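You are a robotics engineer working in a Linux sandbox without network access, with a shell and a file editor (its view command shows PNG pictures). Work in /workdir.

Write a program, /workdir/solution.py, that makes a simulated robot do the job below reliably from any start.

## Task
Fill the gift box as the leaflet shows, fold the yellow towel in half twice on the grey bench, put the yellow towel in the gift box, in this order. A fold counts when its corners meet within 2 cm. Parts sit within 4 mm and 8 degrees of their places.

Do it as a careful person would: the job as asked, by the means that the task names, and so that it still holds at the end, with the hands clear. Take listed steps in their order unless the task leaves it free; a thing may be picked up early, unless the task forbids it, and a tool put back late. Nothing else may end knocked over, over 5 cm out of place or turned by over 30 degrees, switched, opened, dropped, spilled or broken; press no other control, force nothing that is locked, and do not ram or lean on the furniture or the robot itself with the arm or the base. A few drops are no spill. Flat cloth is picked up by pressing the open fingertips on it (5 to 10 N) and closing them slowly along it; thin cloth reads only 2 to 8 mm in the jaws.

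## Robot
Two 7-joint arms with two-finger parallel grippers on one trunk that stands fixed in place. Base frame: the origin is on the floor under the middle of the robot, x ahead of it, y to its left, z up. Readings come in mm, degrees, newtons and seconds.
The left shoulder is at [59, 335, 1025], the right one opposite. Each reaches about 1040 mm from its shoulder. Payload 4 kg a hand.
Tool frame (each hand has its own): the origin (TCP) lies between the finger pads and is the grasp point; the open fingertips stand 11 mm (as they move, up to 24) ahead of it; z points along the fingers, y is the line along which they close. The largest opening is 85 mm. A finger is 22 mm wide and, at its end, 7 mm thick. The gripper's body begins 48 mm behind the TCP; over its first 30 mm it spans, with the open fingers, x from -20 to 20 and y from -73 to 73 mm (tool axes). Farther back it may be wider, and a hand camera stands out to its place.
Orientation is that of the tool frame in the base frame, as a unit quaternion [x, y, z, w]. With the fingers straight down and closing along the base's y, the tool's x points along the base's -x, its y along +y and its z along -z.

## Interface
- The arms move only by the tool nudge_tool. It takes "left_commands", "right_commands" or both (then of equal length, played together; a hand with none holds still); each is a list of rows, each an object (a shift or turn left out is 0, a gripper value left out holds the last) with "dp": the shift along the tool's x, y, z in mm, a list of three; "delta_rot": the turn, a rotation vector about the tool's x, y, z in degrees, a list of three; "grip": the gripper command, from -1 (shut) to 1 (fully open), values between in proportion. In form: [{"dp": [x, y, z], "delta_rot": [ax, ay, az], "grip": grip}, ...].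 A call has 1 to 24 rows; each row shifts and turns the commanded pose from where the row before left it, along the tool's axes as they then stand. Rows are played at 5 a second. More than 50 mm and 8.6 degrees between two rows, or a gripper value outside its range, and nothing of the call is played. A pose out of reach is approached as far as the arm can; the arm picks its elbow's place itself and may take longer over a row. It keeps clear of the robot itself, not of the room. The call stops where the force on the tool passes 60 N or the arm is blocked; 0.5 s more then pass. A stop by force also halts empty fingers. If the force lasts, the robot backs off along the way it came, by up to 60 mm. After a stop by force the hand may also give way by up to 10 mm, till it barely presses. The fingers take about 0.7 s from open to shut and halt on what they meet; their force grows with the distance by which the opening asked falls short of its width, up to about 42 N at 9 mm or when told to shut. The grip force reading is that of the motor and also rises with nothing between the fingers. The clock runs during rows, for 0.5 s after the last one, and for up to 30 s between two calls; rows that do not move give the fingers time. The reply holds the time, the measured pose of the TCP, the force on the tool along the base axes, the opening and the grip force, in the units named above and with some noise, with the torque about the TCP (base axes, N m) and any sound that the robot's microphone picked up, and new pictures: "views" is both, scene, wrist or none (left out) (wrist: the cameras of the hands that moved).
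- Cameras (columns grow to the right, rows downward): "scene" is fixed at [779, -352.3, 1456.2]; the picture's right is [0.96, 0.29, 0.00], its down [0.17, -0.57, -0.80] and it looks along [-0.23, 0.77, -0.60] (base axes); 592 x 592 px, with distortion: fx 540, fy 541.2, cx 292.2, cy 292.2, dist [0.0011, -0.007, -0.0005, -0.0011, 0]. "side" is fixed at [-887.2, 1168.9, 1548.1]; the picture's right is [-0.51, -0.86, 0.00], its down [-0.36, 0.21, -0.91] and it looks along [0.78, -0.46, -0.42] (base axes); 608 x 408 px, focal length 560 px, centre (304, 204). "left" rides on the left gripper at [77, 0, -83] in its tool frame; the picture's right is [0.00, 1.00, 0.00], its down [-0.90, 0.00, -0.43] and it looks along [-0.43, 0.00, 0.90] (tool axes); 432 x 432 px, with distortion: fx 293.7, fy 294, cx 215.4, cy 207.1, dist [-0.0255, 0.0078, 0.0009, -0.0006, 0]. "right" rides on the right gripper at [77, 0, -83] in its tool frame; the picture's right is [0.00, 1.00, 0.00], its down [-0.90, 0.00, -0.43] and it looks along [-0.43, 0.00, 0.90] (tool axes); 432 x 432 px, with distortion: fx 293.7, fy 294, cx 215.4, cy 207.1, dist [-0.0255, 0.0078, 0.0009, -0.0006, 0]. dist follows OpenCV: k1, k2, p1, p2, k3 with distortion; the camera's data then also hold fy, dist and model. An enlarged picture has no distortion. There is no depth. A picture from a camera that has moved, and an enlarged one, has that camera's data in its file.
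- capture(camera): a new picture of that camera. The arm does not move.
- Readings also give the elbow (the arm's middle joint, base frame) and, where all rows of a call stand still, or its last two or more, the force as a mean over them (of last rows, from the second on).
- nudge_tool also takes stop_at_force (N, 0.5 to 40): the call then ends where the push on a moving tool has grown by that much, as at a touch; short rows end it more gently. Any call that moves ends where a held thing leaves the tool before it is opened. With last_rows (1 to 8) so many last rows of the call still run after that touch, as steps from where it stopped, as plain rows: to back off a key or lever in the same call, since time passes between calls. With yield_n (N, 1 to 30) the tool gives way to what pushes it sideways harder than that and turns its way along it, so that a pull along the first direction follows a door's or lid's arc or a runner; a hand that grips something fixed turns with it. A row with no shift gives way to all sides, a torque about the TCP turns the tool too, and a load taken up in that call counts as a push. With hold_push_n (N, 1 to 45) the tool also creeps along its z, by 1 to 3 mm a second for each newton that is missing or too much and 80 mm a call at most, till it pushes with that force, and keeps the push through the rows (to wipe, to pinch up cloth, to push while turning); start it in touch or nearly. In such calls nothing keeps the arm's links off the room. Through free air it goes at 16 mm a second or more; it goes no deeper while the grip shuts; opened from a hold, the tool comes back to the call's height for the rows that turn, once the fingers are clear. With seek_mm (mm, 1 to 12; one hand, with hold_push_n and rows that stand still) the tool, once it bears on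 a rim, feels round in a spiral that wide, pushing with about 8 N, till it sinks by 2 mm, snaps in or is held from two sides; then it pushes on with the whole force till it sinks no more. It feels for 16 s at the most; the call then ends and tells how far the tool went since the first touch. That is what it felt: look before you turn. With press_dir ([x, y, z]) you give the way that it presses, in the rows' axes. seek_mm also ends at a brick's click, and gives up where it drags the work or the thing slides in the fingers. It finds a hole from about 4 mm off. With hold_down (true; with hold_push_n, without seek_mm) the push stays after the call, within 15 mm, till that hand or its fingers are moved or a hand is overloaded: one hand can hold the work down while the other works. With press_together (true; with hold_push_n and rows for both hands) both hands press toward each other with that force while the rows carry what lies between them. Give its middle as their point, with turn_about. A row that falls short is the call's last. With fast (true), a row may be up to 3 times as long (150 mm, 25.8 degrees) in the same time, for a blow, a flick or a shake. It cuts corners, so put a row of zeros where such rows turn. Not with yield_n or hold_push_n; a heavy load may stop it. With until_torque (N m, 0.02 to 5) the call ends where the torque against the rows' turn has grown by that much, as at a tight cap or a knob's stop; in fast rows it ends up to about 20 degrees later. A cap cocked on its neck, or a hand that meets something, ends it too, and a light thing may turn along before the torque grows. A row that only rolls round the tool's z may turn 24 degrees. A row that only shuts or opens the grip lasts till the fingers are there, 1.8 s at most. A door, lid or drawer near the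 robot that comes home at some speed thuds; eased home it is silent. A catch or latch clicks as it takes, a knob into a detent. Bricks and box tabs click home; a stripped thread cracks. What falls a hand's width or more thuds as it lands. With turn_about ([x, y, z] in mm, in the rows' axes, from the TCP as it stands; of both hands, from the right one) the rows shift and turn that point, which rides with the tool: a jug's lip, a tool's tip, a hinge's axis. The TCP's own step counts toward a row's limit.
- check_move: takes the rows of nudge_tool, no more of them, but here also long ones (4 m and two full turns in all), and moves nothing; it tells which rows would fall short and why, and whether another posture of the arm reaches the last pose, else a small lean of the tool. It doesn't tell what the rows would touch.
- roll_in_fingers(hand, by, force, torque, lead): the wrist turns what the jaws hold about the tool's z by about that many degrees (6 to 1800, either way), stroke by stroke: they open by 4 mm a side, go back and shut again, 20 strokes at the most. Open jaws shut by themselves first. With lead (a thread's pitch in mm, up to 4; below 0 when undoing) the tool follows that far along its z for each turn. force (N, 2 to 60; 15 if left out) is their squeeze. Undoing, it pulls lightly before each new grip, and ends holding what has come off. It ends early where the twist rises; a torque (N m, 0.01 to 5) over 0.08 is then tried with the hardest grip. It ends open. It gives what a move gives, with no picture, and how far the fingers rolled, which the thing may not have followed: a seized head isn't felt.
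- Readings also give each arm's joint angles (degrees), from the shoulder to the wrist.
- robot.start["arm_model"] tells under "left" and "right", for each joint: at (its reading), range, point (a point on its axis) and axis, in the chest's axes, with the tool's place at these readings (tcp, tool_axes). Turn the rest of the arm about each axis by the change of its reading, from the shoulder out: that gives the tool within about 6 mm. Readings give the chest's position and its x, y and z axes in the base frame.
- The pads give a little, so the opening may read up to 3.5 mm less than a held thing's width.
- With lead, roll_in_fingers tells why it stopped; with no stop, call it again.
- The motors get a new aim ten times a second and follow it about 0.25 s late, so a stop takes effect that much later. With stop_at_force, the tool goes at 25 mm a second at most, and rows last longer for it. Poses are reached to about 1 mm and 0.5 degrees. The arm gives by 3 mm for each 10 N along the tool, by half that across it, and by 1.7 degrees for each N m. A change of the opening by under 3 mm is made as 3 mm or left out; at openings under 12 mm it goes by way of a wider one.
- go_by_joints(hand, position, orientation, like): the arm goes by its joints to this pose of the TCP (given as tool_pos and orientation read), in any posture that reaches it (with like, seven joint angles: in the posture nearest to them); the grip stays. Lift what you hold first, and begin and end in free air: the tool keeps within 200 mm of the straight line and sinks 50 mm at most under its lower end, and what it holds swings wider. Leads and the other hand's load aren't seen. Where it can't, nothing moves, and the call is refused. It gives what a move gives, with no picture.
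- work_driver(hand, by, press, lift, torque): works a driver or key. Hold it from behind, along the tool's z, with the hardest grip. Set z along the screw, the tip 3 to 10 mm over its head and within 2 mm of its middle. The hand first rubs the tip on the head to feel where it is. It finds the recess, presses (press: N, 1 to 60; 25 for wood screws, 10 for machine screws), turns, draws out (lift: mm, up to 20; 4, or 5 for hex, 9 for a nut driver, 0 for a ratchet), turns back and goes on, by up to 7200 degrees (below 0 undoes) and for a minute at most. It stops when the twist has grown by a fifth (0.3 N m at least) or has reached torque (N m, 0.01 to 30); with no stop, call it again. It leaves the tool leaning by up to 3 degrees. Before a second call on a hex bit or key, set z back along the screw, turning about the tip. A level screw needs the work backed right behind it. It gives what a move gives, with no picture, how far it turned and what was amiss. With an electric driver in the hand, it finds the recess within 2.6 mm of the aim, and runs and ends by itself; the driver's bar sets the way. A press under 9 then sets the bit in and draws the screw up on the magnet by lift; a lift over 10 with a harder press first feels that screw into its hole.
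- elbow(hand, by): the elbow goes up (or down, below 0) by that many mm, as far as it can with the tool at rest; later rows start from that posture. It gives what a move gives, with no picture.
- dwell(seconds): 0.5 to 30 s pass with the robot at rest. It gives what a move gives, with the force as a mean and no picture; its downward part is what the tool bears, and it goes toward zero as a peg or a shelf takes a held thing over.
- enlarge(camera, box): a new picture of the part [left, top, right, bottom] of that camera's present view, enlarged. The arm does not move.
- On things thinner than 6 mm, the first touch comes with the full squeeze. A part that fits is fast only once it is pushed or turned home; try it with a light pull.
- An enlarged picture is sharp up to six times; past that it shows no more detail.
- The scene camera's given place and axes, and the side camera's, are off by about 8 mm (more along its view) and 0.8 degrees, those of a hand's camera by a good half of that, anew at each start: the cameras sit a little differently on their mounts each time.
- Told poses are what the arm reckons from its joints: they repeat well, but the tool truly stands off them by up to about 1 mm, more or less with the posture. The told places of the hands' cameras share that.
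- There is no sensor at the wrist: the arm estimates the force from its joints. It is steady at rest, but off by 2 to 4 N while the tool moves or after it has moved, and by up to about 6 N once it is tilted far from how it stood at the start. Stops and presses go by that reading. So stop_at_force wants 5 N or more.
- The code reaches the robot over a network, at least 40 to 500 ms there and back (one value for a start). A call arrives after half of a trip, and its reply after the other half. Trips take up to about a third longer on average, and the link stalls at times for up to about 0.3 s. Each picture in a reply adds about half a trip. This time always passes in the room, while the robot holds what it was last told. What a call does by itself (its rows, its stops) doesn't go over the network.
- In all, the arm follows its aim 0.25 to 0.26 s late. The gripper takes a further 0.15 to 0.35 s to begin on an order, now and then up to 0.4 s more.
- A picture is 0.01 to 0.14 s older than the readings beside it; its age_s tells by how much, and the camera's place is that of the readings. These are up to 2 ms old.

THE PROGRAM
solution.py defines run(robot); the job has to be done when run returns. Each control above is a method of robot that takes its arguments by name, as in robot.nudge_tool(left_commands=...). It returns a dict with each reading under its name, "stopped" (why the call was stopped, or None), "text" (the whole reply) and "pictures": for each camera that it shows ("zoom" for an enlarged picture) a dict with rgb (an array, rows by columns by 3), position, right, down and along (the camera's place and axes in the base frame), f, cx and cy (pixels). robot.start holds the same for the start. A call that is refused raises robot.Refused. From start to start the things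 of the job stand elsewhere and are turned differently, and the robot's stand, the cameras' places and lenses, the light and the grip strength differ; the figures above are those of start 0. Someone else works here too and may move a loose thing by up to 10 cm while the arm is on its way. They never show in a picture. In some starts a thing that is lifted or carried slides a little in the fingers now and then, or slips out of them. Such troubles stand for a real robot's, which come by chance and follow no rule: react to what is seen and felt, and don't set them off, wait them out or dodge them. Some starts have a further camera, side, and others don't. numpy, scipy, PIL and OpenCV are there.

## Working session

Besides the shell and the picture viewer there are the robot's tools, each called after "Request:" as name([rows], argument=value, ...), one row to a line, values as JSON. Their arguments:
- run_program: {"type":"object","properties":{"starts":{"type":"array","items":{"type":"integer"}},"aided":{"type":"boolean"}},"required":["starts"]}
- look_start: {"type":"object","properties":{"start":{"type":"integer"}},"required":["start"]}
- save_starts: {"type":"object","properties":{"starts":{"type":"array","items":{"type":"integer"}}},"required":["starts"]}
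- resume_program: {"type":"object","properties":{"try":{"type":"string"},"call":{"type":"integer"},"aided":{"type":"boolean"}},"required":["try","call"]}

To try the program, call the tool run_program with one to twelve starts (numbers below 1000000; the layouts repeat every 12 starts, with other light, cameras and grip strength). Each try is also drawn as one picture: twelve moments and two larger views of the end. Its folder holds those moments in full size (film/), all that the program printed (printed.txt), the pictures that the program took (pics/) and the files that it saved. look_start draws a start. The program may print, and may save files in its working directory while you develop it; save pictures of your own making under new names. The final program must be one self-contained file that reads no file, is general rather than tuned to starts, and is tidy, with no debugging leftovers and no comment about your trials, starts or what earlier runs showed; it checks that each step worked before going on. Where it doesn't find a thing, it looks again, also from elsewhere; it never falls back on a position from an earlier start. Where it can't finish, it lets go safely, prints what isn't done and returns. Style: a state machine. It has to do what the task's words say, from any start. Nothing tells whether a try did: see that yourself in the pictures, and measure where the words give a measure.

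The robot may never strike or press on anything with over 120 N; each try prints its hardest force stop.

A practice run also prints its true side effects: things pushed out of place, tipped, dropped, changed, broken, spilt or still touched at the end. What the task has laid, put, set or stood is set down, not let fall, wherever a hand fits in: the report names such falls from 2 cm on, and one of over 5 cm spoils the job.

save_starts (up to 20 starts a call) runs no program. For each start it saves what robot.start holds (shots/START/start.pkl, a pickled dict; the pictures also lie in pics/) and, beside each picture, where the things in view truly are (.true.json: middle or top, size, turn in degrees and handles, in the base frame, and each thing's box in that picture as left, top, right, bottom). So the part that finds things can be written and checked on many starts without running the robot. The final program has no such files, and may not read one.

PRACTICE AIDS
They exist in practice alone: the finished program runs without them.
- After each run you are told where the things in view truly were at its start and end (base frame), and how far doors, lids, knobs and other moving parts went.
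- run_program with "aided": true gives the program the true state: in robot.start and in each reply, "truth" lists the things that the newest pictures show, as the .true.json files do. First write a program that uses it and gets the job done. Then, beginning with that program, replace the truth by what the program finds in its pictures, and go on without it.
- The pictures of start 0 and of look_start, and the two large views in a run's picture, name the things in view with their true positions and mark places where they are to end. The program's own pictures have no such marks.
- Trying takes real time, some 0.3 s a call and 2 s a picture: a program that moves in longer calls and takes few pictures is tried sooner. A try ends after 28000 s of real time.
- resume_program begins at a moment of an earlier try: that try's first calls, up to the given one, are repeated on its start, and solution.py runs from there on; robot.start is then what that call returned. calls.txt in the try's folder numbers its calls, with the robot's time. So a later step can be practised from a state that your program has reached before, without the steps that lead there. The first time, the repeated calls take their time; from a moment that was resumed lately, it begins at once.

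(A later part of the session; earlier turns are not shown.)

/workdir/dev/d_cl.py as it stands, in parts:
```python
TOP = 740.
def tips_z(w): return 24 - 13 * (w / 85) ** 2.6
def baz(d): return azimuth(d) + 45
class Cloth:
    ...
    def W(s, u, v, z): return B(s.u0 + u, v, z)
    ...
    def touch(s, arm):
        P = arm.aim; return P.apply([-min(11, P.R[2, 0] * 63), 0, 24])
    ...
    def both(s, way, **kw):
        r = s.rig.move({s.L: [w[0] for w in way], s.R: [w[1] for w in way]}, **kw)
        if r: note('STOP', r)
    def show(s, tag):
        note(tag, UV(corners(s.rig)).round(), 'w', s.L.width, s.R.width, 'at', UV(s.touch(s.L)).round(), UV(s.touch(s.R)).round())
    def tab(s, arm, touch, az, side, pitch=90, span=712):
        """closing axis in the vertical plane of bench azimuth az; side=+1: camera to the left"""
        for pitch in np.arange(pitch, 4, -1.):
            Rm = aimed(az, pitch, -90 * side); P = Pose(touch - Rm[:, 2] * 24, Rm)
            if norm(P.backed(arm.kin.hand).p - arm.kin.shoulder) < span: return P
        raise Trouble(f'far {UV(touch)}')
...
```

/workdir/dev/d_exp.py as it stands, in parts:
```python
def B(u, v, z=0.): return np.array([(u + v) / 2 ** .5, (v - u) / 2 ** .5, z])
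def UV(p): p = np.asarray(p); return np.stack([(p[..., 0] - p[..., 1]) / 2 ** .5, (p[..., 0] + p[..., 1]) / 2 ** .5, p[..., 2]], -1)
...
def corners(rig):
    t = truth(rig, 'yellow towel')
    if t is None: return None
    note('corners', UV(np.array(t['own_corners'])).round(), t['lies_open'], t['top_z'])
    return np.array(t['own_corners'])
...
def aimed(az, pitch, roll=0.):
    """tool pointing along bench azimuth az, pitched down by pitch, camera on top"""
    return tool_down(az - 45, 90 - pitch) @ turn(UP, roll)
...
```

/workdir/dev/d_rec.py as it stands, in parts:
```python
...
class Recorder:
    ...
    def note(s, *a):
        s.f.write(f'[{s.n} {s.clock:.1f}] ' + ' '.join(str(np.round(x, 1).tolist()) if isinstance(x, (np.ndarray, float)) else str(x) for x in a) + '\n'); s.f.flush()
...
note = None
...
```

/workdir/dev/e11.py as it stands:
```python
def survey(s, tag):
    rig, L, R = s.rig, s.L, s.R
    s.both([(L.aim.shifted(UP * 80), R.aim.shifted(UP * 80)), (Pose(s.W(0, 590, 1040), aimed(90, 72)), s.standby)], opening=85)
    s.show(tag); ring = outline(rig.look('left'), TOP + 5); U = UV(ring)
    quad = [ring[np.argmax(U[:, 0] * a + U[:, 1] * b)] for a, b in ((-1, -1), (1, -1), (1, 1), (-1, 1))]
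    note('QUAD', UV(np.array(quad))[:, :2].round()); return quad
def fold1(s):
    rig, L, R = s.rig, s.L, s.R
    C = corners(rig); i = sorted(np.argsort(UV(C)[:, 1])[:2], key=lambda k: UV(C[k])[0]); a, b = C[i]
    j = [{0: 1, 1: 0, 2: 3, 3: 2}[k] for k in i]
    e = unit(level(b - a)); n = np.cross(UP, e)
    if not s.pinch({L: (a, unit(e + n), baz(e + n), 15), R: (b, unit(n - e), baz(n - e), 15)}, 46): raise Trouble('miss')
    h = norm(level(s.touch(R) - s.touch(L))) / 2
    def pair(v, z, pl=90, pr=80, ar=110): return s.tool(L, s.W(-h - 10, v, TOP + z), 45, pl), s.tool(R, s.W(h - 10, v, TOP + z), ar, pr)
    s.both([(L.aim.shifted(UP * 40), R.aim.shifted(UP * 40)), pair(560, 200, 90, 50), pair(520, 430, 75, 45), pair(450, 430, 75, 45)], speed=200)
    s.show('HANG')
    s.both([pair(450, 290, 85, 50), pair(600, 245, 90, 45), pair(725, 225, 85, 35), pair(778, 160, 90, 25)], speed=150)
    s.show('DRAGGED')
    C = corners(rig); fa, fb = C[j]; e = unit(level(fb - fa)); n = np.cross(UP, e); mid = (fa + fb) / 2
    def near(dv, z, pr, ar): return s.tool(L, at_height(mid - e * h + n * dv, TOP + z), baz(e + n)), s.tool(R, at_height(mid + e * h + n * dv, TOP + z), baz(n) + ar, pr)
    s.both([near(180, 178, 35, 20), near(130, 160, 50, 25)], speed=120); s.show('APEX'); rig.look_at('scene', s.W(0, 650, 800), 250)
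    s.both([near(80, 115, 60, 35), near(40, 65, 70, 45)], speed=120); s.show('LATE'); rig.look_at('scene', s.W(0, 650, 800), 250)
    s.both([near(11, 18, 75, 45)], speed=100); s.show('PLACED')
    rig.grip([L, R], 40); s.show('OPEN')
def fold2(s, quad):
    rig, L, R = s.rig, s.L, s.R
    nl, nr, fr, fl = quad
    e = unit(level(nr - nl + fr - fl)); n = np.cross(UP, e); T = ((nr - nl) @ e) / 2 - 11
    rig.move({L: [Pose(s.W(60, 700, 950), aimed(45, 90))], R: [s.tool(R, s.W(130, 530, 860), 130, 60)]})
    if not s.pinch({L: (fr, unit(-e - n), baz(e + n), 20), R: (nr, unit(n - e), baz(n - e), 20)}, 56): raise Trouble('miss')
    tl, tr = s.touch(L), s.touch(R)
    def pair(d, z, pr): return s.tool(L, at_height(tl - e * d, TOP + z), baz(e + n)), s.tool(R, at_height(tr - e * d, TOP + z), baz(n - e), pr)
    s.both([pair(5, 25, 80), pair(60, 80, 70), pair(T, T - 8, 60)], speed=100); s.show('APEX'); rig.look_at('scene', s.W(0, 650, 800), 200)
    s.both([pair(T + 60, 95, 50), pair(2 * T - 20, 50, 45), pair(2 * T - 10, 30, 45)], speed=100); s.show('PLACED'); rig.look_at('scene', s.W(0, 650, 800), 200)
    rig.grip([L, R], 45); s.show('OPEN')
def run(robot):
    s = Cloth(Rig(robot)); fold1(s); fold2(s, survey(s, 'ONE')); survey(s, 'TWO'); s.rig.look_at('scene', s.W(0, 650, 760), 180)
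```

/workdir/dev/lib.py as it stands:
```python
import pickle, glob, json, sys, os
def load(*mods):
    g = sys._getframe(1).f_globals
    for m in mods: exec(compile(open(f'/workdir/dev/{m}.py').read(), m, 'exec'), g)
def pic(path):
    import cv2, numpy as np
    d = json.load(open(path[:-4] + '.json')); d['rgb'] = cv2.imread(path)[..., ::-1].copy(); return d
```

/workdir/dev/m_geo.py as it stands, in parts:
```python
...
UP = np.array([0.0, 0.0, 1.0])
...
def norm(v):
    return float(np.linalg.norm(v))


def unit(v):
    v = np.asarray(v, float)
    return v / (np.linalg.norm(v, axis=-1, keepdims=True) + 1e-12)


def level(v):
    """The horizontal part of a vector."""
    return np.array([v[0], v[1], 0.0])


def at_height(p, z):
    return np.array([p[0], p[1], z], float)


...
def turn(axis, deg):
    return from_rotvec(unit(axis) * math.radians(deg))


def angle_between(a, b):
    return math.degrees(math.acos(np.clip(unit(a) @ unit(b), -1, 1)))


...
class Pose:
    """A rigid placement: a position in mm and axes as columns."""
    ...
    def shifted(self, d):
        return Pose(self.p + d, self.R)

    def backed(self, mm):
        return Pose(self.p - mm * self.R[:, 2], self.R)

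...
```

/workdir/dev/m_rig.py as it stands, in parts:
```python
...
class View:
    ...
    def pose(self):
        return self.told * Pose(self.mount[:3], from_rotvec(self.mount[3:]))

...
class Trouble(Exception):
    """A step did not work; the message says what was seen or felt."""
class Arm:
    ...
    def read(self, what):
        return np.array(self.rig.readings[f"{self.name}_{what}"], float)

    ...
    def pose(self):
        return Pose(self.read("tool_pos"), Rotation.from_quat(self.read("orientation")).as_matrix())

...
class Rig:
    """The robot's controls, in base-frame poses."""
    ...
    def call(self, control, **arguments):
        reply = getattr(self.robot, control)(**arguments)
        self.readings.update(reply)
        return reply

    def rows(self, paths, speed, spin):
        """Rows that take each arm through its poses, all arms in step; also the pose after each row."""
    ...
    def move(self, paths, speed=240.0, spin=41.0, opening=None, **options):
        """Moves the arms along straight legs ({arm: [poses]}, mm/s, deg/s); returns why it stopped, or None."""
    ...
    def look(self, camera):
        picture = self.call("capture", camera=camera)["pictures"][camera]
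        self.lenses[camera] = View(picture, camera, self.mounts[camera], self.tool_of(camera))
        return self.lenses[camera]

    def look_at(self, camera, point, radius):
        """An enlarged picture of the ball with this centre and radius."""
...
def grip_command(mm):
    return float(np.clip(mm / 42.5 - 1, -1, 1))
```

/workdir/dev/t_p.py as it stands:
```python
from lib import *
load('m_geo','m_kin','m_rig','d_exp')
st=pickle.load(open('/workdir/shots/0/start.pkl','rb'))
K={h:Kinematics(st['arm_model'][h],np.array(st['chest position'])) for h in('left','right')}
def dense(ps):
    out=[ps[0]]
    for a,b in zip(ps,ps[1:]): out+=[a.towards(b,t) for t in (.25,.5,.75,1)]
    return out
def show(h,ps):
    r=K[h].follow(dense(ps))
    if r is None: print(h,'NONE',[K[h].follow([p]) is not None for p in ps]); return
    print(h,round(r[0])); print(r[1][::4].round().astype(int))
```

View /workdir/v/a.png

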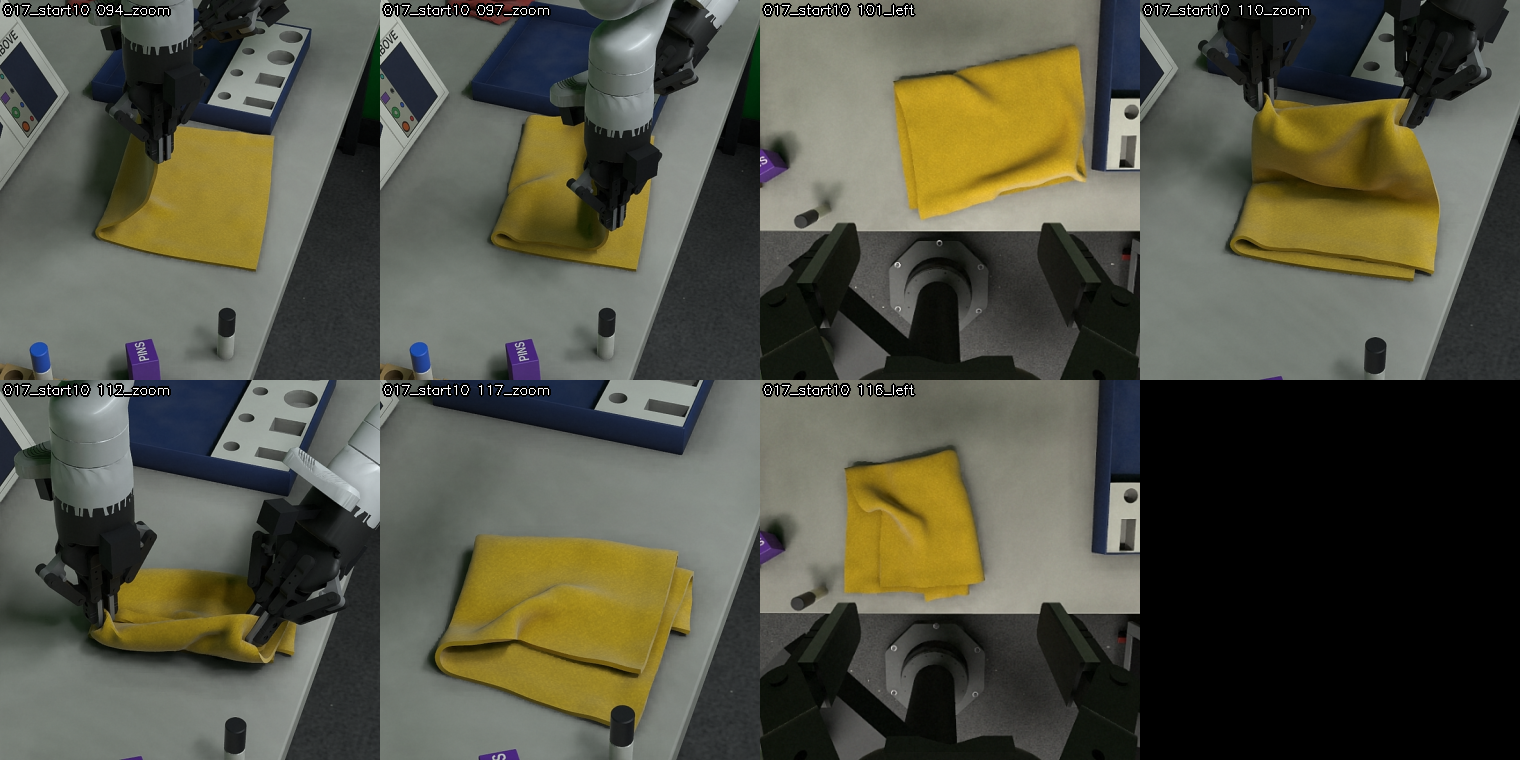

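```bash
cd /workdir; python3 - <<'E'
s=open('dev/d_cl.py').read()
i=s.index('    def tab(s')
s=s[:i]+'''    def tab(s, arm, touch, az, side, pitch=90, span=710, lean=0):
        """closing axis in the vertical plane of bench azimuth az; side=+1: camera to the left; lean>0: wrist to the right"""
        for pitch in np.arange(pitch, 4, -1.):
            Rm = aimed(az, pitch, -90 * side) @ turn([0, 1, 0], lean * side); P = Pose(touch - Rm[:, 2] * 24 + Rm[:, 0] * side * np.clip(lean, -11, 11), Rm)
            if norm(P.backed(arm.kin.hand).p - arm.kin.shoulder) < span: return P
        raise Trouble(f'far {UV(touch)}')
    def across(s, goals, inner=38, outer=12, push=7, n=7, follow=0.):
        """goals: arm -> (edge point, inward, side, pitch, lean)"""
        rig = s.rig; w = inner + outer
        poses = {a: s.tab(a, at_height(p + d * (inner - outer) / 2, TOP), baz(d), side, pitch, 718, lean) for a, (p, d, side, pitch, lean) in goals.items()}
        for a, P in poses.items(): note('LEAN', a.name, angle_between(P.R[:, 2], -UP), 'tilt', 90 - angle_between(P.R[:, 1], UP))
        rig.move({a: [P.shifted(UP * 50), P.shifted(UP * 18)] for a, P in poses.items()}, opening=w)
        for a, P in poses.items(): rig.move({a: [P.backed(tips_z(w) - 24).shifted(-UP * 3)]}, speed=25, stop_at_force=5)
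        z0 = [a.pose.p[2] for a in goals]; rows = {}
        ws = list(np.linspace(w, 12, n)[1:]) + [0]
        for a, (p, d, side, pitch, lean) in goals.items():
            r = []; last = w
            for x in ws: r.append({'grip': grip_command(x), 'dp': (poses[a].R.T @ d * (follow + 0.001) * (last - max(x, 6)) / 2).tolist()}); last = x
            rows[a.name + '_commands'] = r + [{}, {}, {}]; a.opening = 0
        rig.call('nudge_tool', **rows, hold_push_n=push)
        C = corners(rig)
        for a, z in zip(goals, z0):
            a.aim = a.pose
            note('PINCH', a.name, 'w', a.width, UV(s.touch(a)), 'z0', z, 'F', a.force, 'corners', UV(np.array(sorted(C - s.touch(a), key=norm)[:2])).round())
        return all(a.width > 1.2 for a in goals)
'''
open('dev/d_cl.py','w').write(s)
s=open('dev/e11.py').read()
s=s[:s.index('def fold1')]+'''def fold1(s):
    rig, L, R = s.rig, s.L, s.R
    C = corners(rig); i = sorted(np.argsort(UV(C)[:, 1])[:2], key=lambda k: UV(C[k])[0]); a, b = C[i]
    j = [{0: 1, 1: 0, 2: 3, 3: 2}[k] for k in i]
    e = unit(level(b - a)); n = np.cross(UP, e)
    rig.move({L: [s.tab(L, at_height(a + n * 13, 850), baz(n), -1)], R: [s.tab(R, at_height(b + n * 13, 850), baz(n), 1, 80)]})
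    if not s.across({L: (a + e * 14, n, -1, 88, 0), R: (b - e * 14, n, 1, 88, 0)}): raise Trouble('miss')
    h = norm(level(s.touch(R) - s.touch(L))) / 2
    def pair(v, z, pl=90, pr=80): return s.tab(L, s.W(-h - 20, v, TOP + z), 90, -1, pl), s.tab(R, s.W(h - 20, v, TOP + z), 90, 1, pr)
    s.both([pair(560, 50), pair(560, 200, 90, 60), pair(520, 400, 75, 55), pair(450, 400, 75, 65)], speed=200)
    s.show('HANG'); rig.look_at('scene', s.W(0, 500, 930), 280)
    s.both([pair(450, 270, 80, 75), pair(600, 225, 70, 55), pair(715, 205, 60, 35), pair(765, 140, 60, 30)], speed=150)
    s.show('DRAGGED')
    C = corners(rig); fa, fb = C[j]; e = unit(level(fb - fa)); n = np.cross(UP, e); mid = (fa + fb) / 2
    def near(dv, z, pl, pr): return s.tab(L, at_height(mid - e * h + n * dv, TOP + z), baz(n), -1, pl), s.tab(R, at_height(mid + e * h + n * dv, TOP + z), baz(n), 1, pr)
    s.both([near(185, 160, 60, 35), near(150, 145, 60, 45)], speed=120); s.show('APEX'); rig.look_at('scene', s.W(0, 650, 800), 220)
    s.both([near(105, 105, 65, 55), near(65, 60, 70, 65)], speed=120); s.show('LATE'); rig.look_at('scene', s.W(0, 650, 800), 220)
    s.both([near(38, 24, 70, 70)], speed=100); s.show('PLACED')
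    rig.move({a: [a.aim.shifted(-n * 8 + UP * 3), a.aim.shifted(-n * 20 + UP * 12)] for a in (L, R)}, opening=50, speed=40); s.show('OPEN')
def fold2(s, quad):
    rig, L, R = s.rig, s.L, s.R
    nl, nr, fr, fl = quad
    e = unit(level(nr - nl + fr - fl)); n = np.cross(UP, e); T = ((nr - nl) @ e) / 2
    pl, pr = fr - n * 22, nr + n * 14
    rig.move({L: [s.tab(L, at_height(pl, 880), baz(-e), -1)], R: [s.tab(R, at_height(pr, 860), baz(-e), -1, 83, 0, ) if 0 else s.tab(R, at_height(pr, 860), baz(-e), -1, 83, 730, -25)]})
    if not s.across({L: (pl, -e, -1, 83, 0), R: (pr, -e, -1, 83, -20)}, follow=1.): raise Trouble('miss')
    def pair(d, z, p, lean): return s.tab(L, at_height(pl - e * d, TOP + z), baz(-e), -1, p), s.tab(R, at_height(pr - e * d, TOP + z), baz(-e), -1, p, 730, lean)
    s.both([pair(45, 25, 85, -25), pair(80, 70, 90, -30), pair(T, T - 38 - 3, 90, -35)], speed=100); s.show('APEX'); rig.look_at('scene', s.W(0, 650, 800), 200)
    s.both([pair(T + 45, 75, 95, -40), pair(2 * T - 50, 42, 100, -40)], speed=100); s.show('PLACED'); rig.look_at('scene', s.W(0, 650, 800), 200)
    rig.move({a: [a.aim.shifted(-e * 10 + UP * 5), a.aim.shifted(-e * 25 + UP * 15)] for a in (L, R)}, opening=55, speed=40); s.show('OPEN')
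def run(robot):
    s = Cloth(Rig(robot)); fold1(s); fold2(s, survey(s, 'ONE')); survey(s, 'TWO'); s.rig.look_at('scene', s.W(0, 650, 760), 180)
'''
s=s.replace("s.tab(R, at_height(pr, 860), baz(-e), -1, 83, 0, ) if 0 else ","")
open('dev/e12.py','w').write(s)
E
cd dev; cat > t_p1.py <<'E'
from t_p import *
load('d_cl')
class A: pass
L=A();L.kin=K['left'];R=A();R.kin=K['right']
s=Cloth.__new__(Cloth); s.u0=57
for side in (1,-1):
  P=s.tab(R,B(170,550,740),180,side,83,730,-25); print(UV(P.R.T).round(2).tolist(), UV(P.p).round())
show('right',[s.tab(R,B(u,550,z),180,-1,p,730,l) for u,z,p,l in ((170,860,83,-25),(160,740,83,-20),(40,840,90,-35),(-60,780,100,-40))])
show('left',[s.tab(L,B(u,720,z),180,-1,p) for u,z,p in ((170,860,83),(160,740,83),(40,840,90),(-60,780,100))])
E
python3 t_p1.py
```

```text
[[-0.05, -0.91, -0.42], [-0.99, 0.0, 0.12], [-0.11, 0.42, -0.9]] [173. 550. 766.]
[[0.05, 0.91, 0.42], [0.99, 0.0, -0.12], [-0.11, 0.42, -0.9]] [173. 550. 766.]
right 11
[[ 51  51   0  63  -6  41  -5]
 [ 52  63   0  59  -7  38  -4]
 [ 68  53   0  68  27  29 -43]
 [ 80  66   0  54  48  40 -64]]
left 9
[[ -3  47   0  65   5  72 -44]
 [ -4  55   0  73   6  57 -45]
 [-18  36   0  91   0  53 -27]
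 [-36  38   0 104 -16  37   4]]
```

```bash
cd /workdir; dev/mk m_out.py d_cl.py e12.py
```

```text
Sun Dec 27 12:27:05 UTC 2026
```

Request:
resume_program(try="016_start10", call=60, aided=true)

```text
start 10: the program ran to its end; ended at 213 s after 30 calls; force stops 0; side effects: none; picture: runs/018_start10/film.png
truly, at the start (base frame, mm): gift box middle [808.0, 240.0, 758.0], turned 45.0 degrees; orange souvenir cup middle [256.0, 867.0, 760.0], turned 40.0 degrees; green sticker roll middle [230.0, 715.0, 772.0], turned -43.0 degrees; purple pin box middle [277.0, 582.0, 769.0], turned -12.0 degrees; pink bead box middle [276.0, 765.0, 779.0], turned -43.0 degrees; red face paint stick middle [233.0, 647.0, 784.0], turned 26.0 degrees; blue face paint stick middle [314.0, 684.0, 784.0], turned 42.0 degrees; black face paint stick middle [279.0, 480.0, 775.0], turned 17.0 degrees; teal face paint stick middle [139.0, 621.0, 775.0], turned 68.0 degrees; yellow towel middle [487.0, 526.0, 766.0], its own corners [[408.0, 451.0, 743.0], [499.0, 510.0, 743.0], [544.0, 625.0, 743.0], [431.0, 536.0, 803.0]], 23% lying open; grey bench top [877.0, 396.0, 740.0], turned -45.0 degrees; gift box top [843.0, 275.0, 744.0], turned 45.0 degrees; keepsake board middle [279.0, 717.0, 751.0], turned -43.0 degrees
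truly, at the end (base frame, mm): gift box middle [808.0, 240.0, 758.0], turned 45.0 degrees; orange souvenir cup middle [256.0, 867.0, 760.0], turned 40.0 degrees; green sticker roll middle [230.0, 715.0, 772.0], turned -43.0 degrees; purple pin box middle [277.0, 582.0, 769.0], turned -12.0 degrees; pink bead box middle [276.0, 765.0, 779.0], turned -43.0 degrees; red face paint stick middle [254.0, 681.0, 759.0], turned -31.0 degrees; blue face paint stick middle [314.0, 684.0, 784.0], turned 42.0 degrees; black face paint stick middle [279.0, 480.0, 775.0], turned 17.0 degrees; teal face paint stick middle [139.0, 621.0, 775.0], turned 68.0 degrees; yellow towel middle [375.0, 427.0, 749.0], its own corners [[289.0, 430.0, 681.0], [284.0, 447.0, 749.0], [272.0, 411.0, 744.0], [341.0, 413.0, 782.0]], 25% lying open; grey bench top [877.0, 396.0, 740.0], turned -45.0 degrees; gift box top [843.0, 275.0, 744.0], turned 45.0 degrees
```

```bash
cd /workdir; dev/lg 018 '^\[[0-9. ]*\] [A-Z]\|real\|Err\|Trou\|  !' 220 | grep -v "stops so far"; dev/pk 4 380 018 zoom:-6 zoom:-5 zoom:-4 left:-2 zoom:-3 zoom:-2 zoom:-1 left:-1
```

```text
== runs/018_start10
[2 147.6] LEAN left 2 tilt -2
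[2 147.6] LEAN right 5 tilt 5
[6 164.2] PINCH left w 6.5 [-59,544.6,743.7] z0 763.7 F [1.2,0,7] corners [[-13,-2,5],[-28,109,2]]
[6 164.2] PINCH right w 6.8 [190.5,550.4,743.9] z0 763.5 F [-0.3,-0.7,7.2] corners [[10,-2,1],[-11,87,5]]
[7 168] HANG [[-105,451,753],[-103,450,1141],[173,450,1136],[168,457,754]] w 4 4.3 at [-88,450,1140] [161,450,1140]
[9 172.9] DRAGGED [[-103,489,681],[-102,761,878],[173,764,871],[175,489,682]] w 4 4.3 at [-88,765,880] [161,765,880]
[10 176] APEX [[-103,496,680],[-103,635,885],[173,638,877],[175,493,681]] w 4 4.3 at [-89,639,885] [161,639,885]
[12 183.3]   ! ['left hand out of reach,approached as far as the arm can: row 5 (row 5: joint 4 at its end (1 is at the shoulder); short by 21 mm and 1 degrees)']
[12 183.3] STOP fell short
[12 183.3] LATE [[-103,496,680],[-102,578,832],[173,565,807],[175,493,681]] w 4.3 4.3 at [-88,581,828] [162,566,807]
[14 184.8]   ! ['left hand out of reach,approached as far as the arm can: row 1 (row 1: joint 4 at its end (1 is at the shoulder); short by 15 mm and 0 degrees)']
[14 184.8] STOP fell short
[14 184.8] PLACED [[-103,496,680],[-102,577,830],[173,556,799],[175,493,681]] w 4.3 4.3 at [-87,580,826] [162,558,800]
[15 187.4]   ! ['left hand out of reach,approached as far as the arm can: row 3 (row 3: joint 4 at its end (1 is at the shoulder); short by 8 mm and 0 degrees)']
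[15 187.4] OPEN [[-102,495,680],[-115,516,751],[161,492,747],[175,491,681]] w 50.4 50.4 at [-86,573,829] [161,544,808]
[16 191.2] ONE [[-102,495,680],[-115,516,751],[161,492,747],[175,491,681]] w 85.2 85.2 at [57,587,1014] [159,412,937]
[17 191.2] QUAD [[-103,466],[170,500],[174,670],[-110,679]]
[18 194.1] LEAN left 7 tilt -7
[18 194.1] LEAN right 21.1 tilt -7
[22 202] PINCH left w 8.8 [142.5,646.2,744.9] z0 764.3 F [2.4,-4.2,6.9] corners [[-7,-151,26],[32,-151,-38]]
[22 202] PINCH right w 6.8 [134.7,515,745.4] z0 767.1 F [3.6,-1.6,5.4] corners [[1,-20,26],[40,-19,-38]]
[23 204.6] APEX [[-92,503,681],[-112,518,750],[31,485,852],[79,501,801]] w 7.6 6.5 at [38,642,836] [32,508,836]
[25 206.9]   ! ['right hand out of reach,approached as far as the arm can: row 6 (row 6: the arm would meet the other arm; short by 7 mm and 1 degrees)']
[25 206.9] PLACED [[-100,511,682],[-115,517,750],[-53,482,800],[1,500,784]] w 7.6 6.5 at [-49,638,782] [-54,504,782]
[27 208.8]   ! ['right hand out of reach,approached as far as the arm can: row 1 (row 1: the arm would meet the other arm; short by 5 mm and 0 degrees)']
[27 208.8] OPEN [[-100,508,681],[-115,517,751],[-69,486,779],[-10,495,800]] w 54.8 54.8 at [-56,638,782] [-51,502,781]
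[28 212.3] TWO [[-100,508,681],[-115,517,749],[-98,483,744],[-51,533,782]] w 84.8 84.8 at [57,587,1014] [159,412,937]
[29 212.3] QUAD [[-90,479],[24,478],[20,672],[-104,682]]
[30 212.3] real 293.4
```

View /workdir/v/a.png

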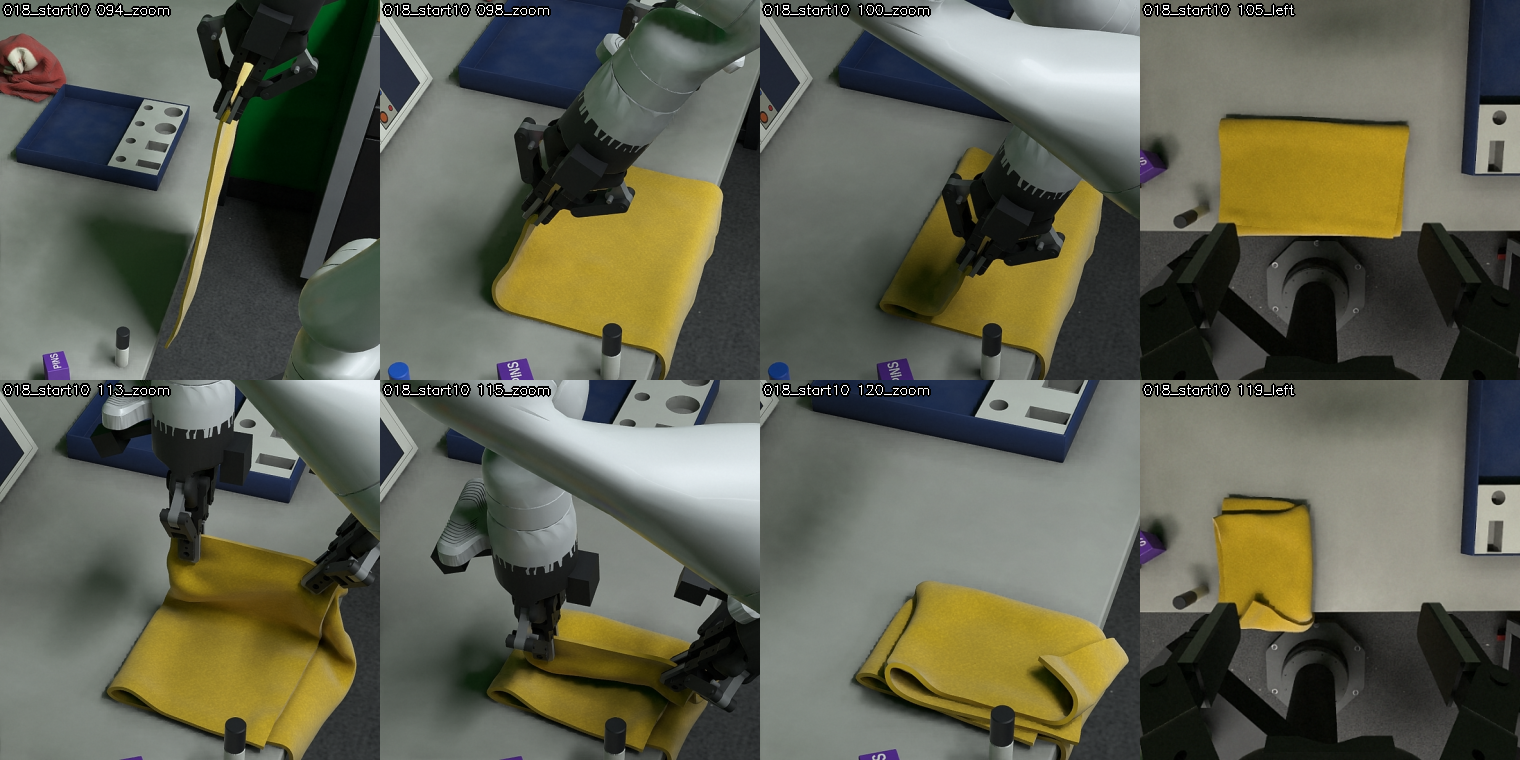

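```bash
cd /workdir
python3 - <<'E'
s=open('dev/e12.py').read()
s=s.replace("pair(600, 225, 70, 55), pair(715, 205, 60, 35), pair(765, 140, 60, 30)]","pair(600, 235, 70, 55), pair(752, 225, 60, 30), pair(780, 150, 60, 25)]")
s=s.replace("near(105, 105, 65, 55), near(65, 60, 70, 65)","near(105, 105, 75, 55), near(65, 60, 85, 65)").replace("near(38, 24, 70, 70)","near(38, 24, 90, 70)")
s=s[:s.index('def fold2')]+'''def fold2(s, quad):
    rig, L, R = s.rig, s.L, s.R
    nl, nr, fr, fl = quad
    e = unit(level(nr - nl + fr - fl)); n = np.cross(UP, e); T = ((nr - nl) @ e) / 2
    pl = nr + unit(fr - nr) * 75
    rig.move({L: [s.tab(L, at_height(pl, 880), baz(-e), -1)]})
    if not s.across({L: (pl, -e, -1, 83, 0)}, follow=1.): raise Trouble('miss')
    def go(*way): rig.move({L: [s.tab(L, at_height(pl - e * d, TOP + z), baz(-e), -1, p) for d, z, p in way]}, speed=100)
    go((45, 25, 85), (80, 70, 90), (T, T - 38 - 3, 90)); s.show('APEX'); rig.look_at('scene', s.W(0, 650, 800), 200)
    go((T + 45, 75, 100), (2 * T - 45, 42, 110)); s.show('PLACED'); rig.look_at('scene', s.W(0, 650, 800), 200)
    rig.move({L: [L.aim.shifted(-e * 10 + UP * 8), L.aim.shifted(-e * 25 + UP * 25)]}, opening=55, speed=40); s.show('OPEN')
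def carry(s, quad):
    rig, L, R = s.rig, s.L, s.R
    nl, nr, fr, fl = quad
    n = unit(level(fl - nl)); e = np.cross(n, UP); pl = nl + n * 75
    rig.move({L: [s.tab(L, at_height(pl, 880), baz(e), 1, 78)]})
    if not s.across({L: (pl, e, 1, 78, 0)}, inner=48, outer=12, follow=1.): raise Trouble('miss')
    rig.move({L: [L.aim.shifted(UP * 60 + e * 20), L.aim.shifted(UP * 170 + e * 50)]}, speed=100); s.show('LIFTED'); rig.look_at('scene', s.W(0, 650, 830), 200)
    def go(*way): rig.move({L: [s.tab(L, at_height(pl + e * d, TOP + z), baz(e), 1, p) for d, z, p in way]}, speed=100)
    go((135, 110, 90), (100, 80, 90), (60, 45, 85), (45, 25, 80)); s.show('DOWN'); rig.look_at('scene', s.W(0, 650, 830), 200)
    rig.move({L: [L.aim.shifted(-e * 10 + UP * 8), L.aim.shifted(-e * 22 + UP * 20)]}, opening=60, speed=40); s.show('OPEN')
def run(robot):
    s = Cloth(Rig(robot)); fold1(s); fold2(s, survey(s, 'ONE')); q = survey(s, 'TWO'); s.rig.look_at('scene', s.W(0, 650, 760), 180)
    carry(s, q); survey(s, 'THREE'); s.rig.look_at('scene', s.W(0, 650, 760), 180)
'''
s=s.replace("s.both([(L.aim.shifted(UP * 80), R.aim.shifted(UP * 80)),","s.both([(L.aim.shifted(UP * 80), R.aim.shifted(UP * 80 * (R.aim.p[2] < 900))),")
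s=s.replace("s.show('HANG'); rig.look_at('scene', s.W(0, 500, 930), 280)","s.show('HANG')").replace("s.show('APEX'); rig.look_at('scene', s.W(0, 650, 800), 220)","s.show('APEX'); rig.look('left')").replace("s.show('LATE'); rig.look_at('scene', s.W(0, 650, 800), 220)","s.show('LATE'); rig.look('right')")
open('dev/e13.py','w').write(s)
E
dev/mk m_out.py d_cl.py e13.py
```

```text
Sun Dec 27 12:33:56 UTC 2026
```

Request:
resume_program(try="016_start10", call=60, aided=true)

```text
start 10: the program ran to its end; ended at 221 s after 40 calls; force stops 0; side effects: none; picture: runs/019_start10/film.png
truly, at the start (base frame, mm): gift box middle [808.0, 240.0, 758.0], turned 45.0 degrees; orange souvenir cup middle [256.0, 867.0, 760.0], turned 40.0 degrees; green sticker roll middle [230.0, 715.0, 772.0], turned -43.0 degrees; purple pin box middle [277.0, 582.0, 769.0], turned -12.0 degrees; pink bead box middle [276.0, 765.0, 779.0], turned -43.0 degrees; red face paint stick middle [233.0, 647.0, 784.0], turned 26.0 degrees; blue face paint stick middle [314.0, 684.0, 784.0], turned 42.0 degrees; black face paint stick middle [279.0, 480.0, 775.0], turned 17.0 degrees; teal face paint stick middle [139.0, 621.0, 775.0], turned 68.0 degrees; yellow towel middle [487.0, 526.0, 766.0], its own corners [[408.0, 451.0, 743.0], [499.0, 510.0, 743.0], [544.0, 625.0, 743.0], [431.0, 536.0, 803.0]], 23% lying open; grey bench top [877.0, 396.0, 740.0], turned -45.0 degrees; gift box top [843.0, 275.0, 744.0], turned 45.0 degrees; keepsake board middle [279.0, 717.0, 751.0], turned -43.0 degrees
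truly, at the end (base frame, mm): gift box middle [808.0, 240.0, 758.0], turned 45.0 degrees; orange souvenir cup middle [256.0, 867.0, 760.0], turned 40.0 degrees; green sticker roll middle [230.0, 715.0, 772.0], turned -43.0 degrees; purple pin box middle [277.0, 585.0, 769.0], turned -11.0 degrees; pink bead box middle [276.0, 765.0, 779.0], turned -43.0 degrees; red face paint stick middle [254.0, 681.0, 759.0], turned -31.0 degrees; blue face paint stick middle [314.0, 684.0, 784.0], turned 42.0 degrees; black face paint stick middle [279.0, 480.0, 775.0], turned 17.0 degrees; teal face paint stick middle [139.0, 621.0, 775.0], turned 68.0 degrees; yellow towel middle [414.0, 470.0, 753.0], its own corners [[295.0, 445.0, 743.0], [297.0, 443.0, 750.0], [292.0, 457.0, 755.0], [304.0, 447.0, 764.0]], 26% lying open; grey bench top [877.0, 396.0, 740.0], turned -45.0 degrees; gift box top [843.0, 275.0, 744.0], turned 45.0 degrees
```

```bash
cd /workdir; dev/lg 019 '^\[[0-9. ]*\] [A-Z]\|real\|Err\|Trou\|  !' 220 | grep -v "stops so far\|LEAN"; dev/pk 4 380 019 left:-4 right:-1 left:-3 zoom:-6 zoom:-5 zoom:-4 left:-2 zoom:-3 zoom:-2 zoom:-1 left:-1
```

```text
== runs/019_start10
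[6 160] PINCH left w 4 [-59.2,544.1,744.7] z0 763.2 F [2.4,-0.1,7] corners [[-12,-2,4],[-27,106,1]]
[6 160] PINCH right w 4.3 [190.5,550.2,743.8] z0 763.4 F [-1,-0.3,6.9] corners [[11,-1,2],[-10,85,5]]
[7 163.6] HANG [[-107,434,755],[-101,449,1141],[173,448,1137],[169,441,754]] w 4 4 at [-88,450,1140] [162,450,1140]
[8 168.3] DRAGGED [[-103,529,743],[-99,776,888],[174,775,884],[175,531,743]] w 4 4 at [-88,780,890] [162,780,890]
[9 170.2] APEX [[-103,529,743],[-102,675,885],[172,677,881],[175,531,743]] w 4 4 at [-90,679,885] [159,681,885]
[11 172.6] LATE [[-103,529,743],[-103,591,801],[173,592,798],[175,531,743]] w 4 4 at [-90,594,800] [160,596,800]
[13 174.5] PLACED [[-103,528,743],[-103,565,765],[173,565,762],[175,531,743]] w 4 4 at [-89,567,764] [160,569,764]
[14 176.6] OPEN [[-103,528,743],[-101,527,750],[170,530,750],[175,530,743]] w 50.4 50.4 at [-89,547,776] [160,549,776]
[15 181.2] ONE [[-103,528,743],[-101,527,750],[170,530,750],[175,530,743]] w 85.2 85.2 at [57,587,1014] [159,412,937]
[16 181.2] QUAD [[-106,528],[168,533],[172,737],[-110,735]]
[20 190.3] PINCH left w 7.9 [135.7,606.3,745.4] z0 764.4 F [1.9,-3.3,5.7] corners [[38,-50,3],[37,-53,8]]
[21 193.6] APEX [[-100,526,743],[-98,526,750],[71,556,843],[74,564,820]] w 7.9 85.2 at [32,607,836] [159,412,937]
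[23 196.2] PLACED [[-113,526,743],[-111,525,750],[-35,547,805],[-22,558,793]] w 7.6 85.2 at [-60,605,782] [159,412,937]
[25 198.3] OPEN [[-117,526,743],[-115,526,750],[-127,533,759],[-113,536,766]] w 54.8 85.2 at [-85,605,807] [159,412,937]
[26 200.8] TWO [[-117,526,743],[-115,526,750],[-127,533,759],[-113,536,766]] w 85.2 85.2 at [57,587,1014] [159,412,937]
[27 200.8] QUAD [[-172,525],[14,523],[18,733],[-120,733]]
[32 209.2] PINCH left w 2.9 [-109,586.3,746.5] z0 777.8 F [-0.2,-0.5,1.3] corners [[4,-49,17],[-10,-52,9]]
[33 211] LIFTED [[-106,523,743],[-103,523,750],[-117,530,755],[-101,531,764]] w 0 85.2 at [-81,578,839] [159,412,937]
[35 214.6] DOWN [[-106,523,743],[-103,523,750],[-117,530,755],[-101,531,764]] w 0 85.2 at [-110,587,765] [159,412,937]
[37 216.8] OPEN [[-106,523,743],[-103,523,750],[-117,530,755],[-101,531,764]] w 60.4 85.2 at [-131,592,785] [159,412,937]
[38 219.9] THREE [[-106,523,743],[-103,523,750],[-117,530,755],[-101,531,764]] w 85.2 85.2 at [57,587,1014] [159,412,937]
[39 219.9] QUAD [[-125,530],[24,526],[18,737],[-120,729]]
[40 219.9] real 263.5
```

View /workdir/v/a.png

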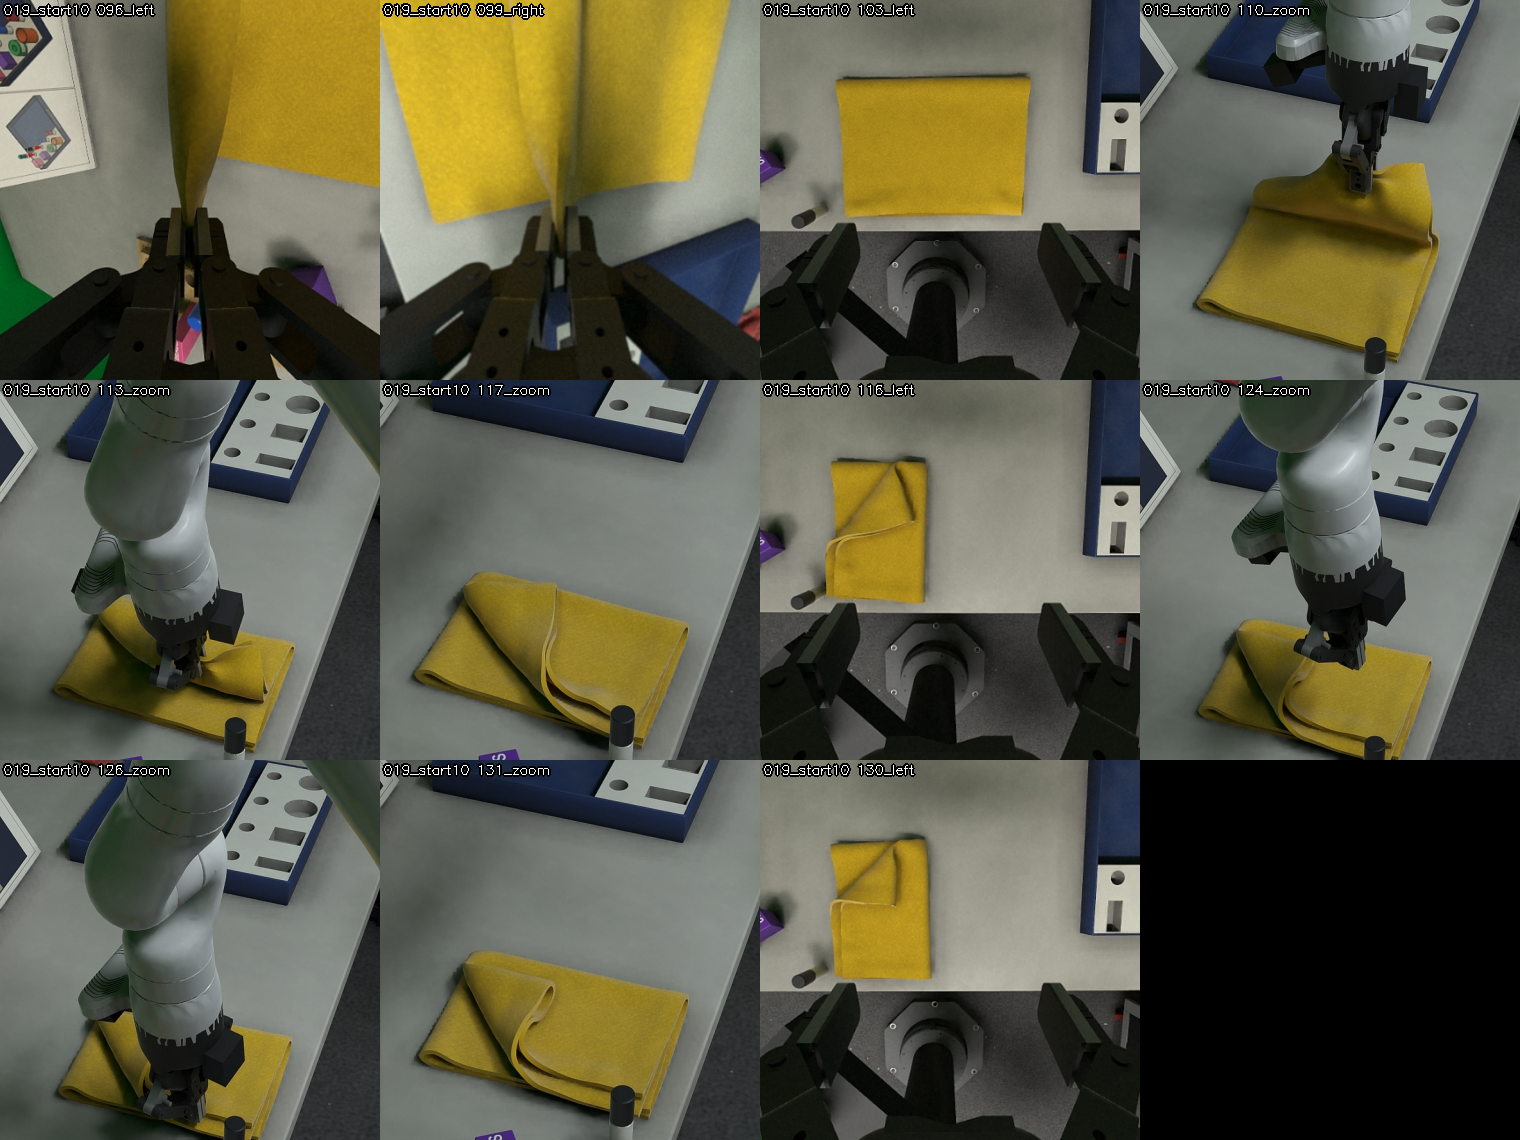

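```bash
cd /workdir; grep "^\(75\|76\|77\) " runs/019_start10/calls.txt; cat > dev/e14.py <<'E'
def survey(s, tag):
    rig, L, R = s.rig, s.L, s.R
    s.both([(L.aim.shifted(UP * 80), R.aim.shifted(UP * 80 * (R.aim.p[2] < 900))), (Pose(s.W(0, 590, 1040), aimed(90, 72)), s.standby)], opening=85)
    s.show(tag); rig.look('left'); rig.look_at('scene', s.W(0, 650, 760), 180)
QUAD = [B(-104, 527, 745), B(174, 529, 745), B(172, 737, 745), B(-106, 735, 745)]
def single(s, quad):
    rig, L, R = s.rig, s.L, s.R
    nl, nr, fr, fl = quad
    e = unit(level(nr - nl + fr - fl)); n = np.cross(UP, e); T = ((nr - nl) @ e) / 2
    pl = nr + unit(fr - nr) * 108
    rig.move({L: [s.tab(L, at_height(pl, 880), baz(-e), -1)]})
    if not s.across({L: (pl, -e, -1, 81, 0)}, inner=30, outer=10, follow=1.): raise Trouble('miss')
    def go(*way): rig.move({L: [s.tab(L, at_height(pl - e * d, TOP + z), baz(-e), -1, p) for d, z, p in way]}, speed=100)
    go((40, 25, 85), (75, 75, 100), (T, T - 30, 125)); s.show('APEX'); rig.look_at('scene', s.W(0, 650, 800), 200)
    go((T + 50, 85, 140), (2 * T - 45, 45, 145)); s.show('PLACED'); rig.look_at('scene', s.W(0, 650, 800), 200)
    rig.move({L: [L.aim.shifted(-e * 10 + UP * 10), L.aim.shifted(-e * 35 + UP * 30)]}, opening=40, speed=40); s.show('OPEN')
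def double(s, quad, flipped):
    rig, L, R = s.rig, s.L, s.R
    nl, nr, fr, fl = quad
    e = unit(level(nr - nl + fr - fl)); n = np.cross(UP, e); T = ((nr - nl) @ e) / 2
    pl, pr = fr - n * 24, nr + n * 14
    rig.move({L: [s.tab(L, at_height(pl, 880), baz(-e), -1)], R: [s.tab(R, at_height(pr, 860), baz(-e), -1, 83, 730, -25)]})
    if not s.across({L: (pl, -e, -1, 83, 0), R: (pr, -e, -1, 83, -20)}, follow=1.): raise Trouble('miss')
    def pair(d, z, p, lean, q=None): return s.tab(L, at_height(pl - e * d, TOP + z), baz(-e), -1, p), s.tab(R, at_height(pr - e * d, TOP + z), baz(-e), -1, q or p, 735, lean)
    if flipped:
        s.both([pair(45, 25, 85, -25), pair(80, 70, 90, -30), pair(T, T - 38, 90, -35, 85)], speed=100); s.show('APEX'); rig.look_at('scene', s.W(0, 650, 800), 200)
        s.both([pair(T + 45, 75, 90, -35, 80), pair(2 * T - 52, 42, 90, -35, 75)], speed=100); s.show('PLACED'); rig.look_at('scene', s.W(0, 650, 800), 200)
        rig.move({a: [a.aim.shifted(-e * 15 + UP * 3), a.aim.shifted(-e * 45 + UP * 5)] for a in (L, R)}, opening=55, speed=40); s.show('OPEN')
    else:
        s.both([pair(45, 25, 85, -25), pair(100, 140, 90, -35), pair(60, 275, 90, -40), pair(-10, 275, 90, -40)], speed=100); s.show('HANG'); rig.look_at('scene', s.W(60, 650, 860), 220)
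        s.both([pair(0, 245, 90, -40), pair(60, 200, 85, -40), pair(170, 125, 80, -35), pair(185, 95, 80, -35)], speed=100); s.show('DRAGGED'); rig.look_at('scene', s.W(0, 650, 800), 200)
        C = corners(rig); d0 = (nr - C[np.argsort(C[:, 2])[:2]].mean(0)) @ e
        s.both([pair(d0 + 120, 100, 85, -35), pair(d0 + 70, 65, 85, -30), pair(d0 + 38, 32, 85, -25)], speed=100); s.show('PLACED'); rig.look_at('scene', s.W(0, 650, 800), 200)
        rig.move({a: [a.aim.shifted(e * 8 + UP * 3), a.aim.shifted(e * 20 + UP * 12)] for a in (L, R)}, opening=50, speed=40); s.show('OPEN')
def run(robot):
    s = Cloth(Rig(robot)); VARIANT; survey(s, 'TWO')
E
sed 's/VARIANT/single(s, QUAD)/' dev/e14.py > dev/e_.py; dev/mk m_out.py d_cl.py e_.py
```

```text
75 181.2 s nudge_tool
76 181.5 s capture
77 184.3 s nudge_tool
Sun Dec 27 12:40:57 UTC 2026
```

Request:
resume_program(try="019_start10", call=76, aided=true)

```text
start 10: the program ran to its end; ended at 203 s after 13 calls; force stops 0; side effects: none; picture: runs/020_start10/film.png
truly, at the start (base frame, mm): gift box middle [808.0, 240.0, 758.0], turned 45.0 degrees; orange souvenir cup middle [256.0, 867.0, 760.0], turned 40.0 degrees; green sticker roll middle [230.0, 715.0, 772.0], turned -43.0 degrees; purple pin box middle [277.0, 582.0, 769.0], turned -12.0 degrees; pink bead box middle [276.0, 765.0, 779.0], turned -43.0 degrees; red face paint stick middle [233.0, 647.0, 784.0], turned 26.0 degrees; blue face paint stick middle [314.0, 684.0, 784.0], turned 42.0 degrees; black face paint stick middle [279.0, 480.0, 775.0], turned 17.0 degrees; teal face paint stick middle [139.0, 621.0, 775.0], turned 68.0 degrees; yellow towel middle [487.0, 526.0, 766.0], its own corners [[408.0, 451.0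, 743.0], [499.0, 510.0, 743.0], [544.0, 625.0, 743.0], [431.0, 536.0, 803.0]], 23% lying open; grey bench top [877.0, 396.0, 740.0], turned -45.0 degrees; gift box top [843.0, 275.0, 744.0], turned 45.0 degrees; keepsake board middle [279.0, 717.0, 751.0], turned -43.0 degrees
truly, at the end (base frame, mm): gift box middle [808.0, 240.0, 758.0], turned 45.0 degrees; orange souvenir cup middle [256.0, 867.0, 760.0], turned 40.0 degrees; green sticker roll middle [230.0, 715.0, 772.0], turned -43.0 degrees; purple pin box middle [277.0, 582.0, 769.0], turned -12.0 degrees; pink bead box middle [276.0, 765.0, 779.0], turned -43.0 degrees; red face paint stick middle [254.0, 681.0, 759.0], turned -31.0 degrees; blue face paint stick middle [314.0, 684.0, 784.0], turned 42.0 degrees; black face paint stick middle [279.0, 480.0, 775.0], turned 17.0 degrees; teal face paint stick middle [139.0, 621.0, 775.0], turned 68.0 degrees; yellow towel middle [421.0, 469.0, 752.0], its own corners [[300.0, 445.0, 743.0], [301.0, 443.0, 750.0], [307.0, 450.0, 760.0], [316.0, 439.0, 765.0]], 27% lying open; grey bench top [877.0, 396.0, 740.0], turned -45.0 degrees; gift box top [843.0, 275.0, 744.0], turned 45.0 degrees
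```

```bash
cd /workdir; sed 's/VARIANT/double(s, QUAD, True)/' dev/e14.py > dev/e_.py; dev/mk m_out.py d_cl.py e_.py
```

```text
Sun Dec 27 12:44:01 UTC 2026
```

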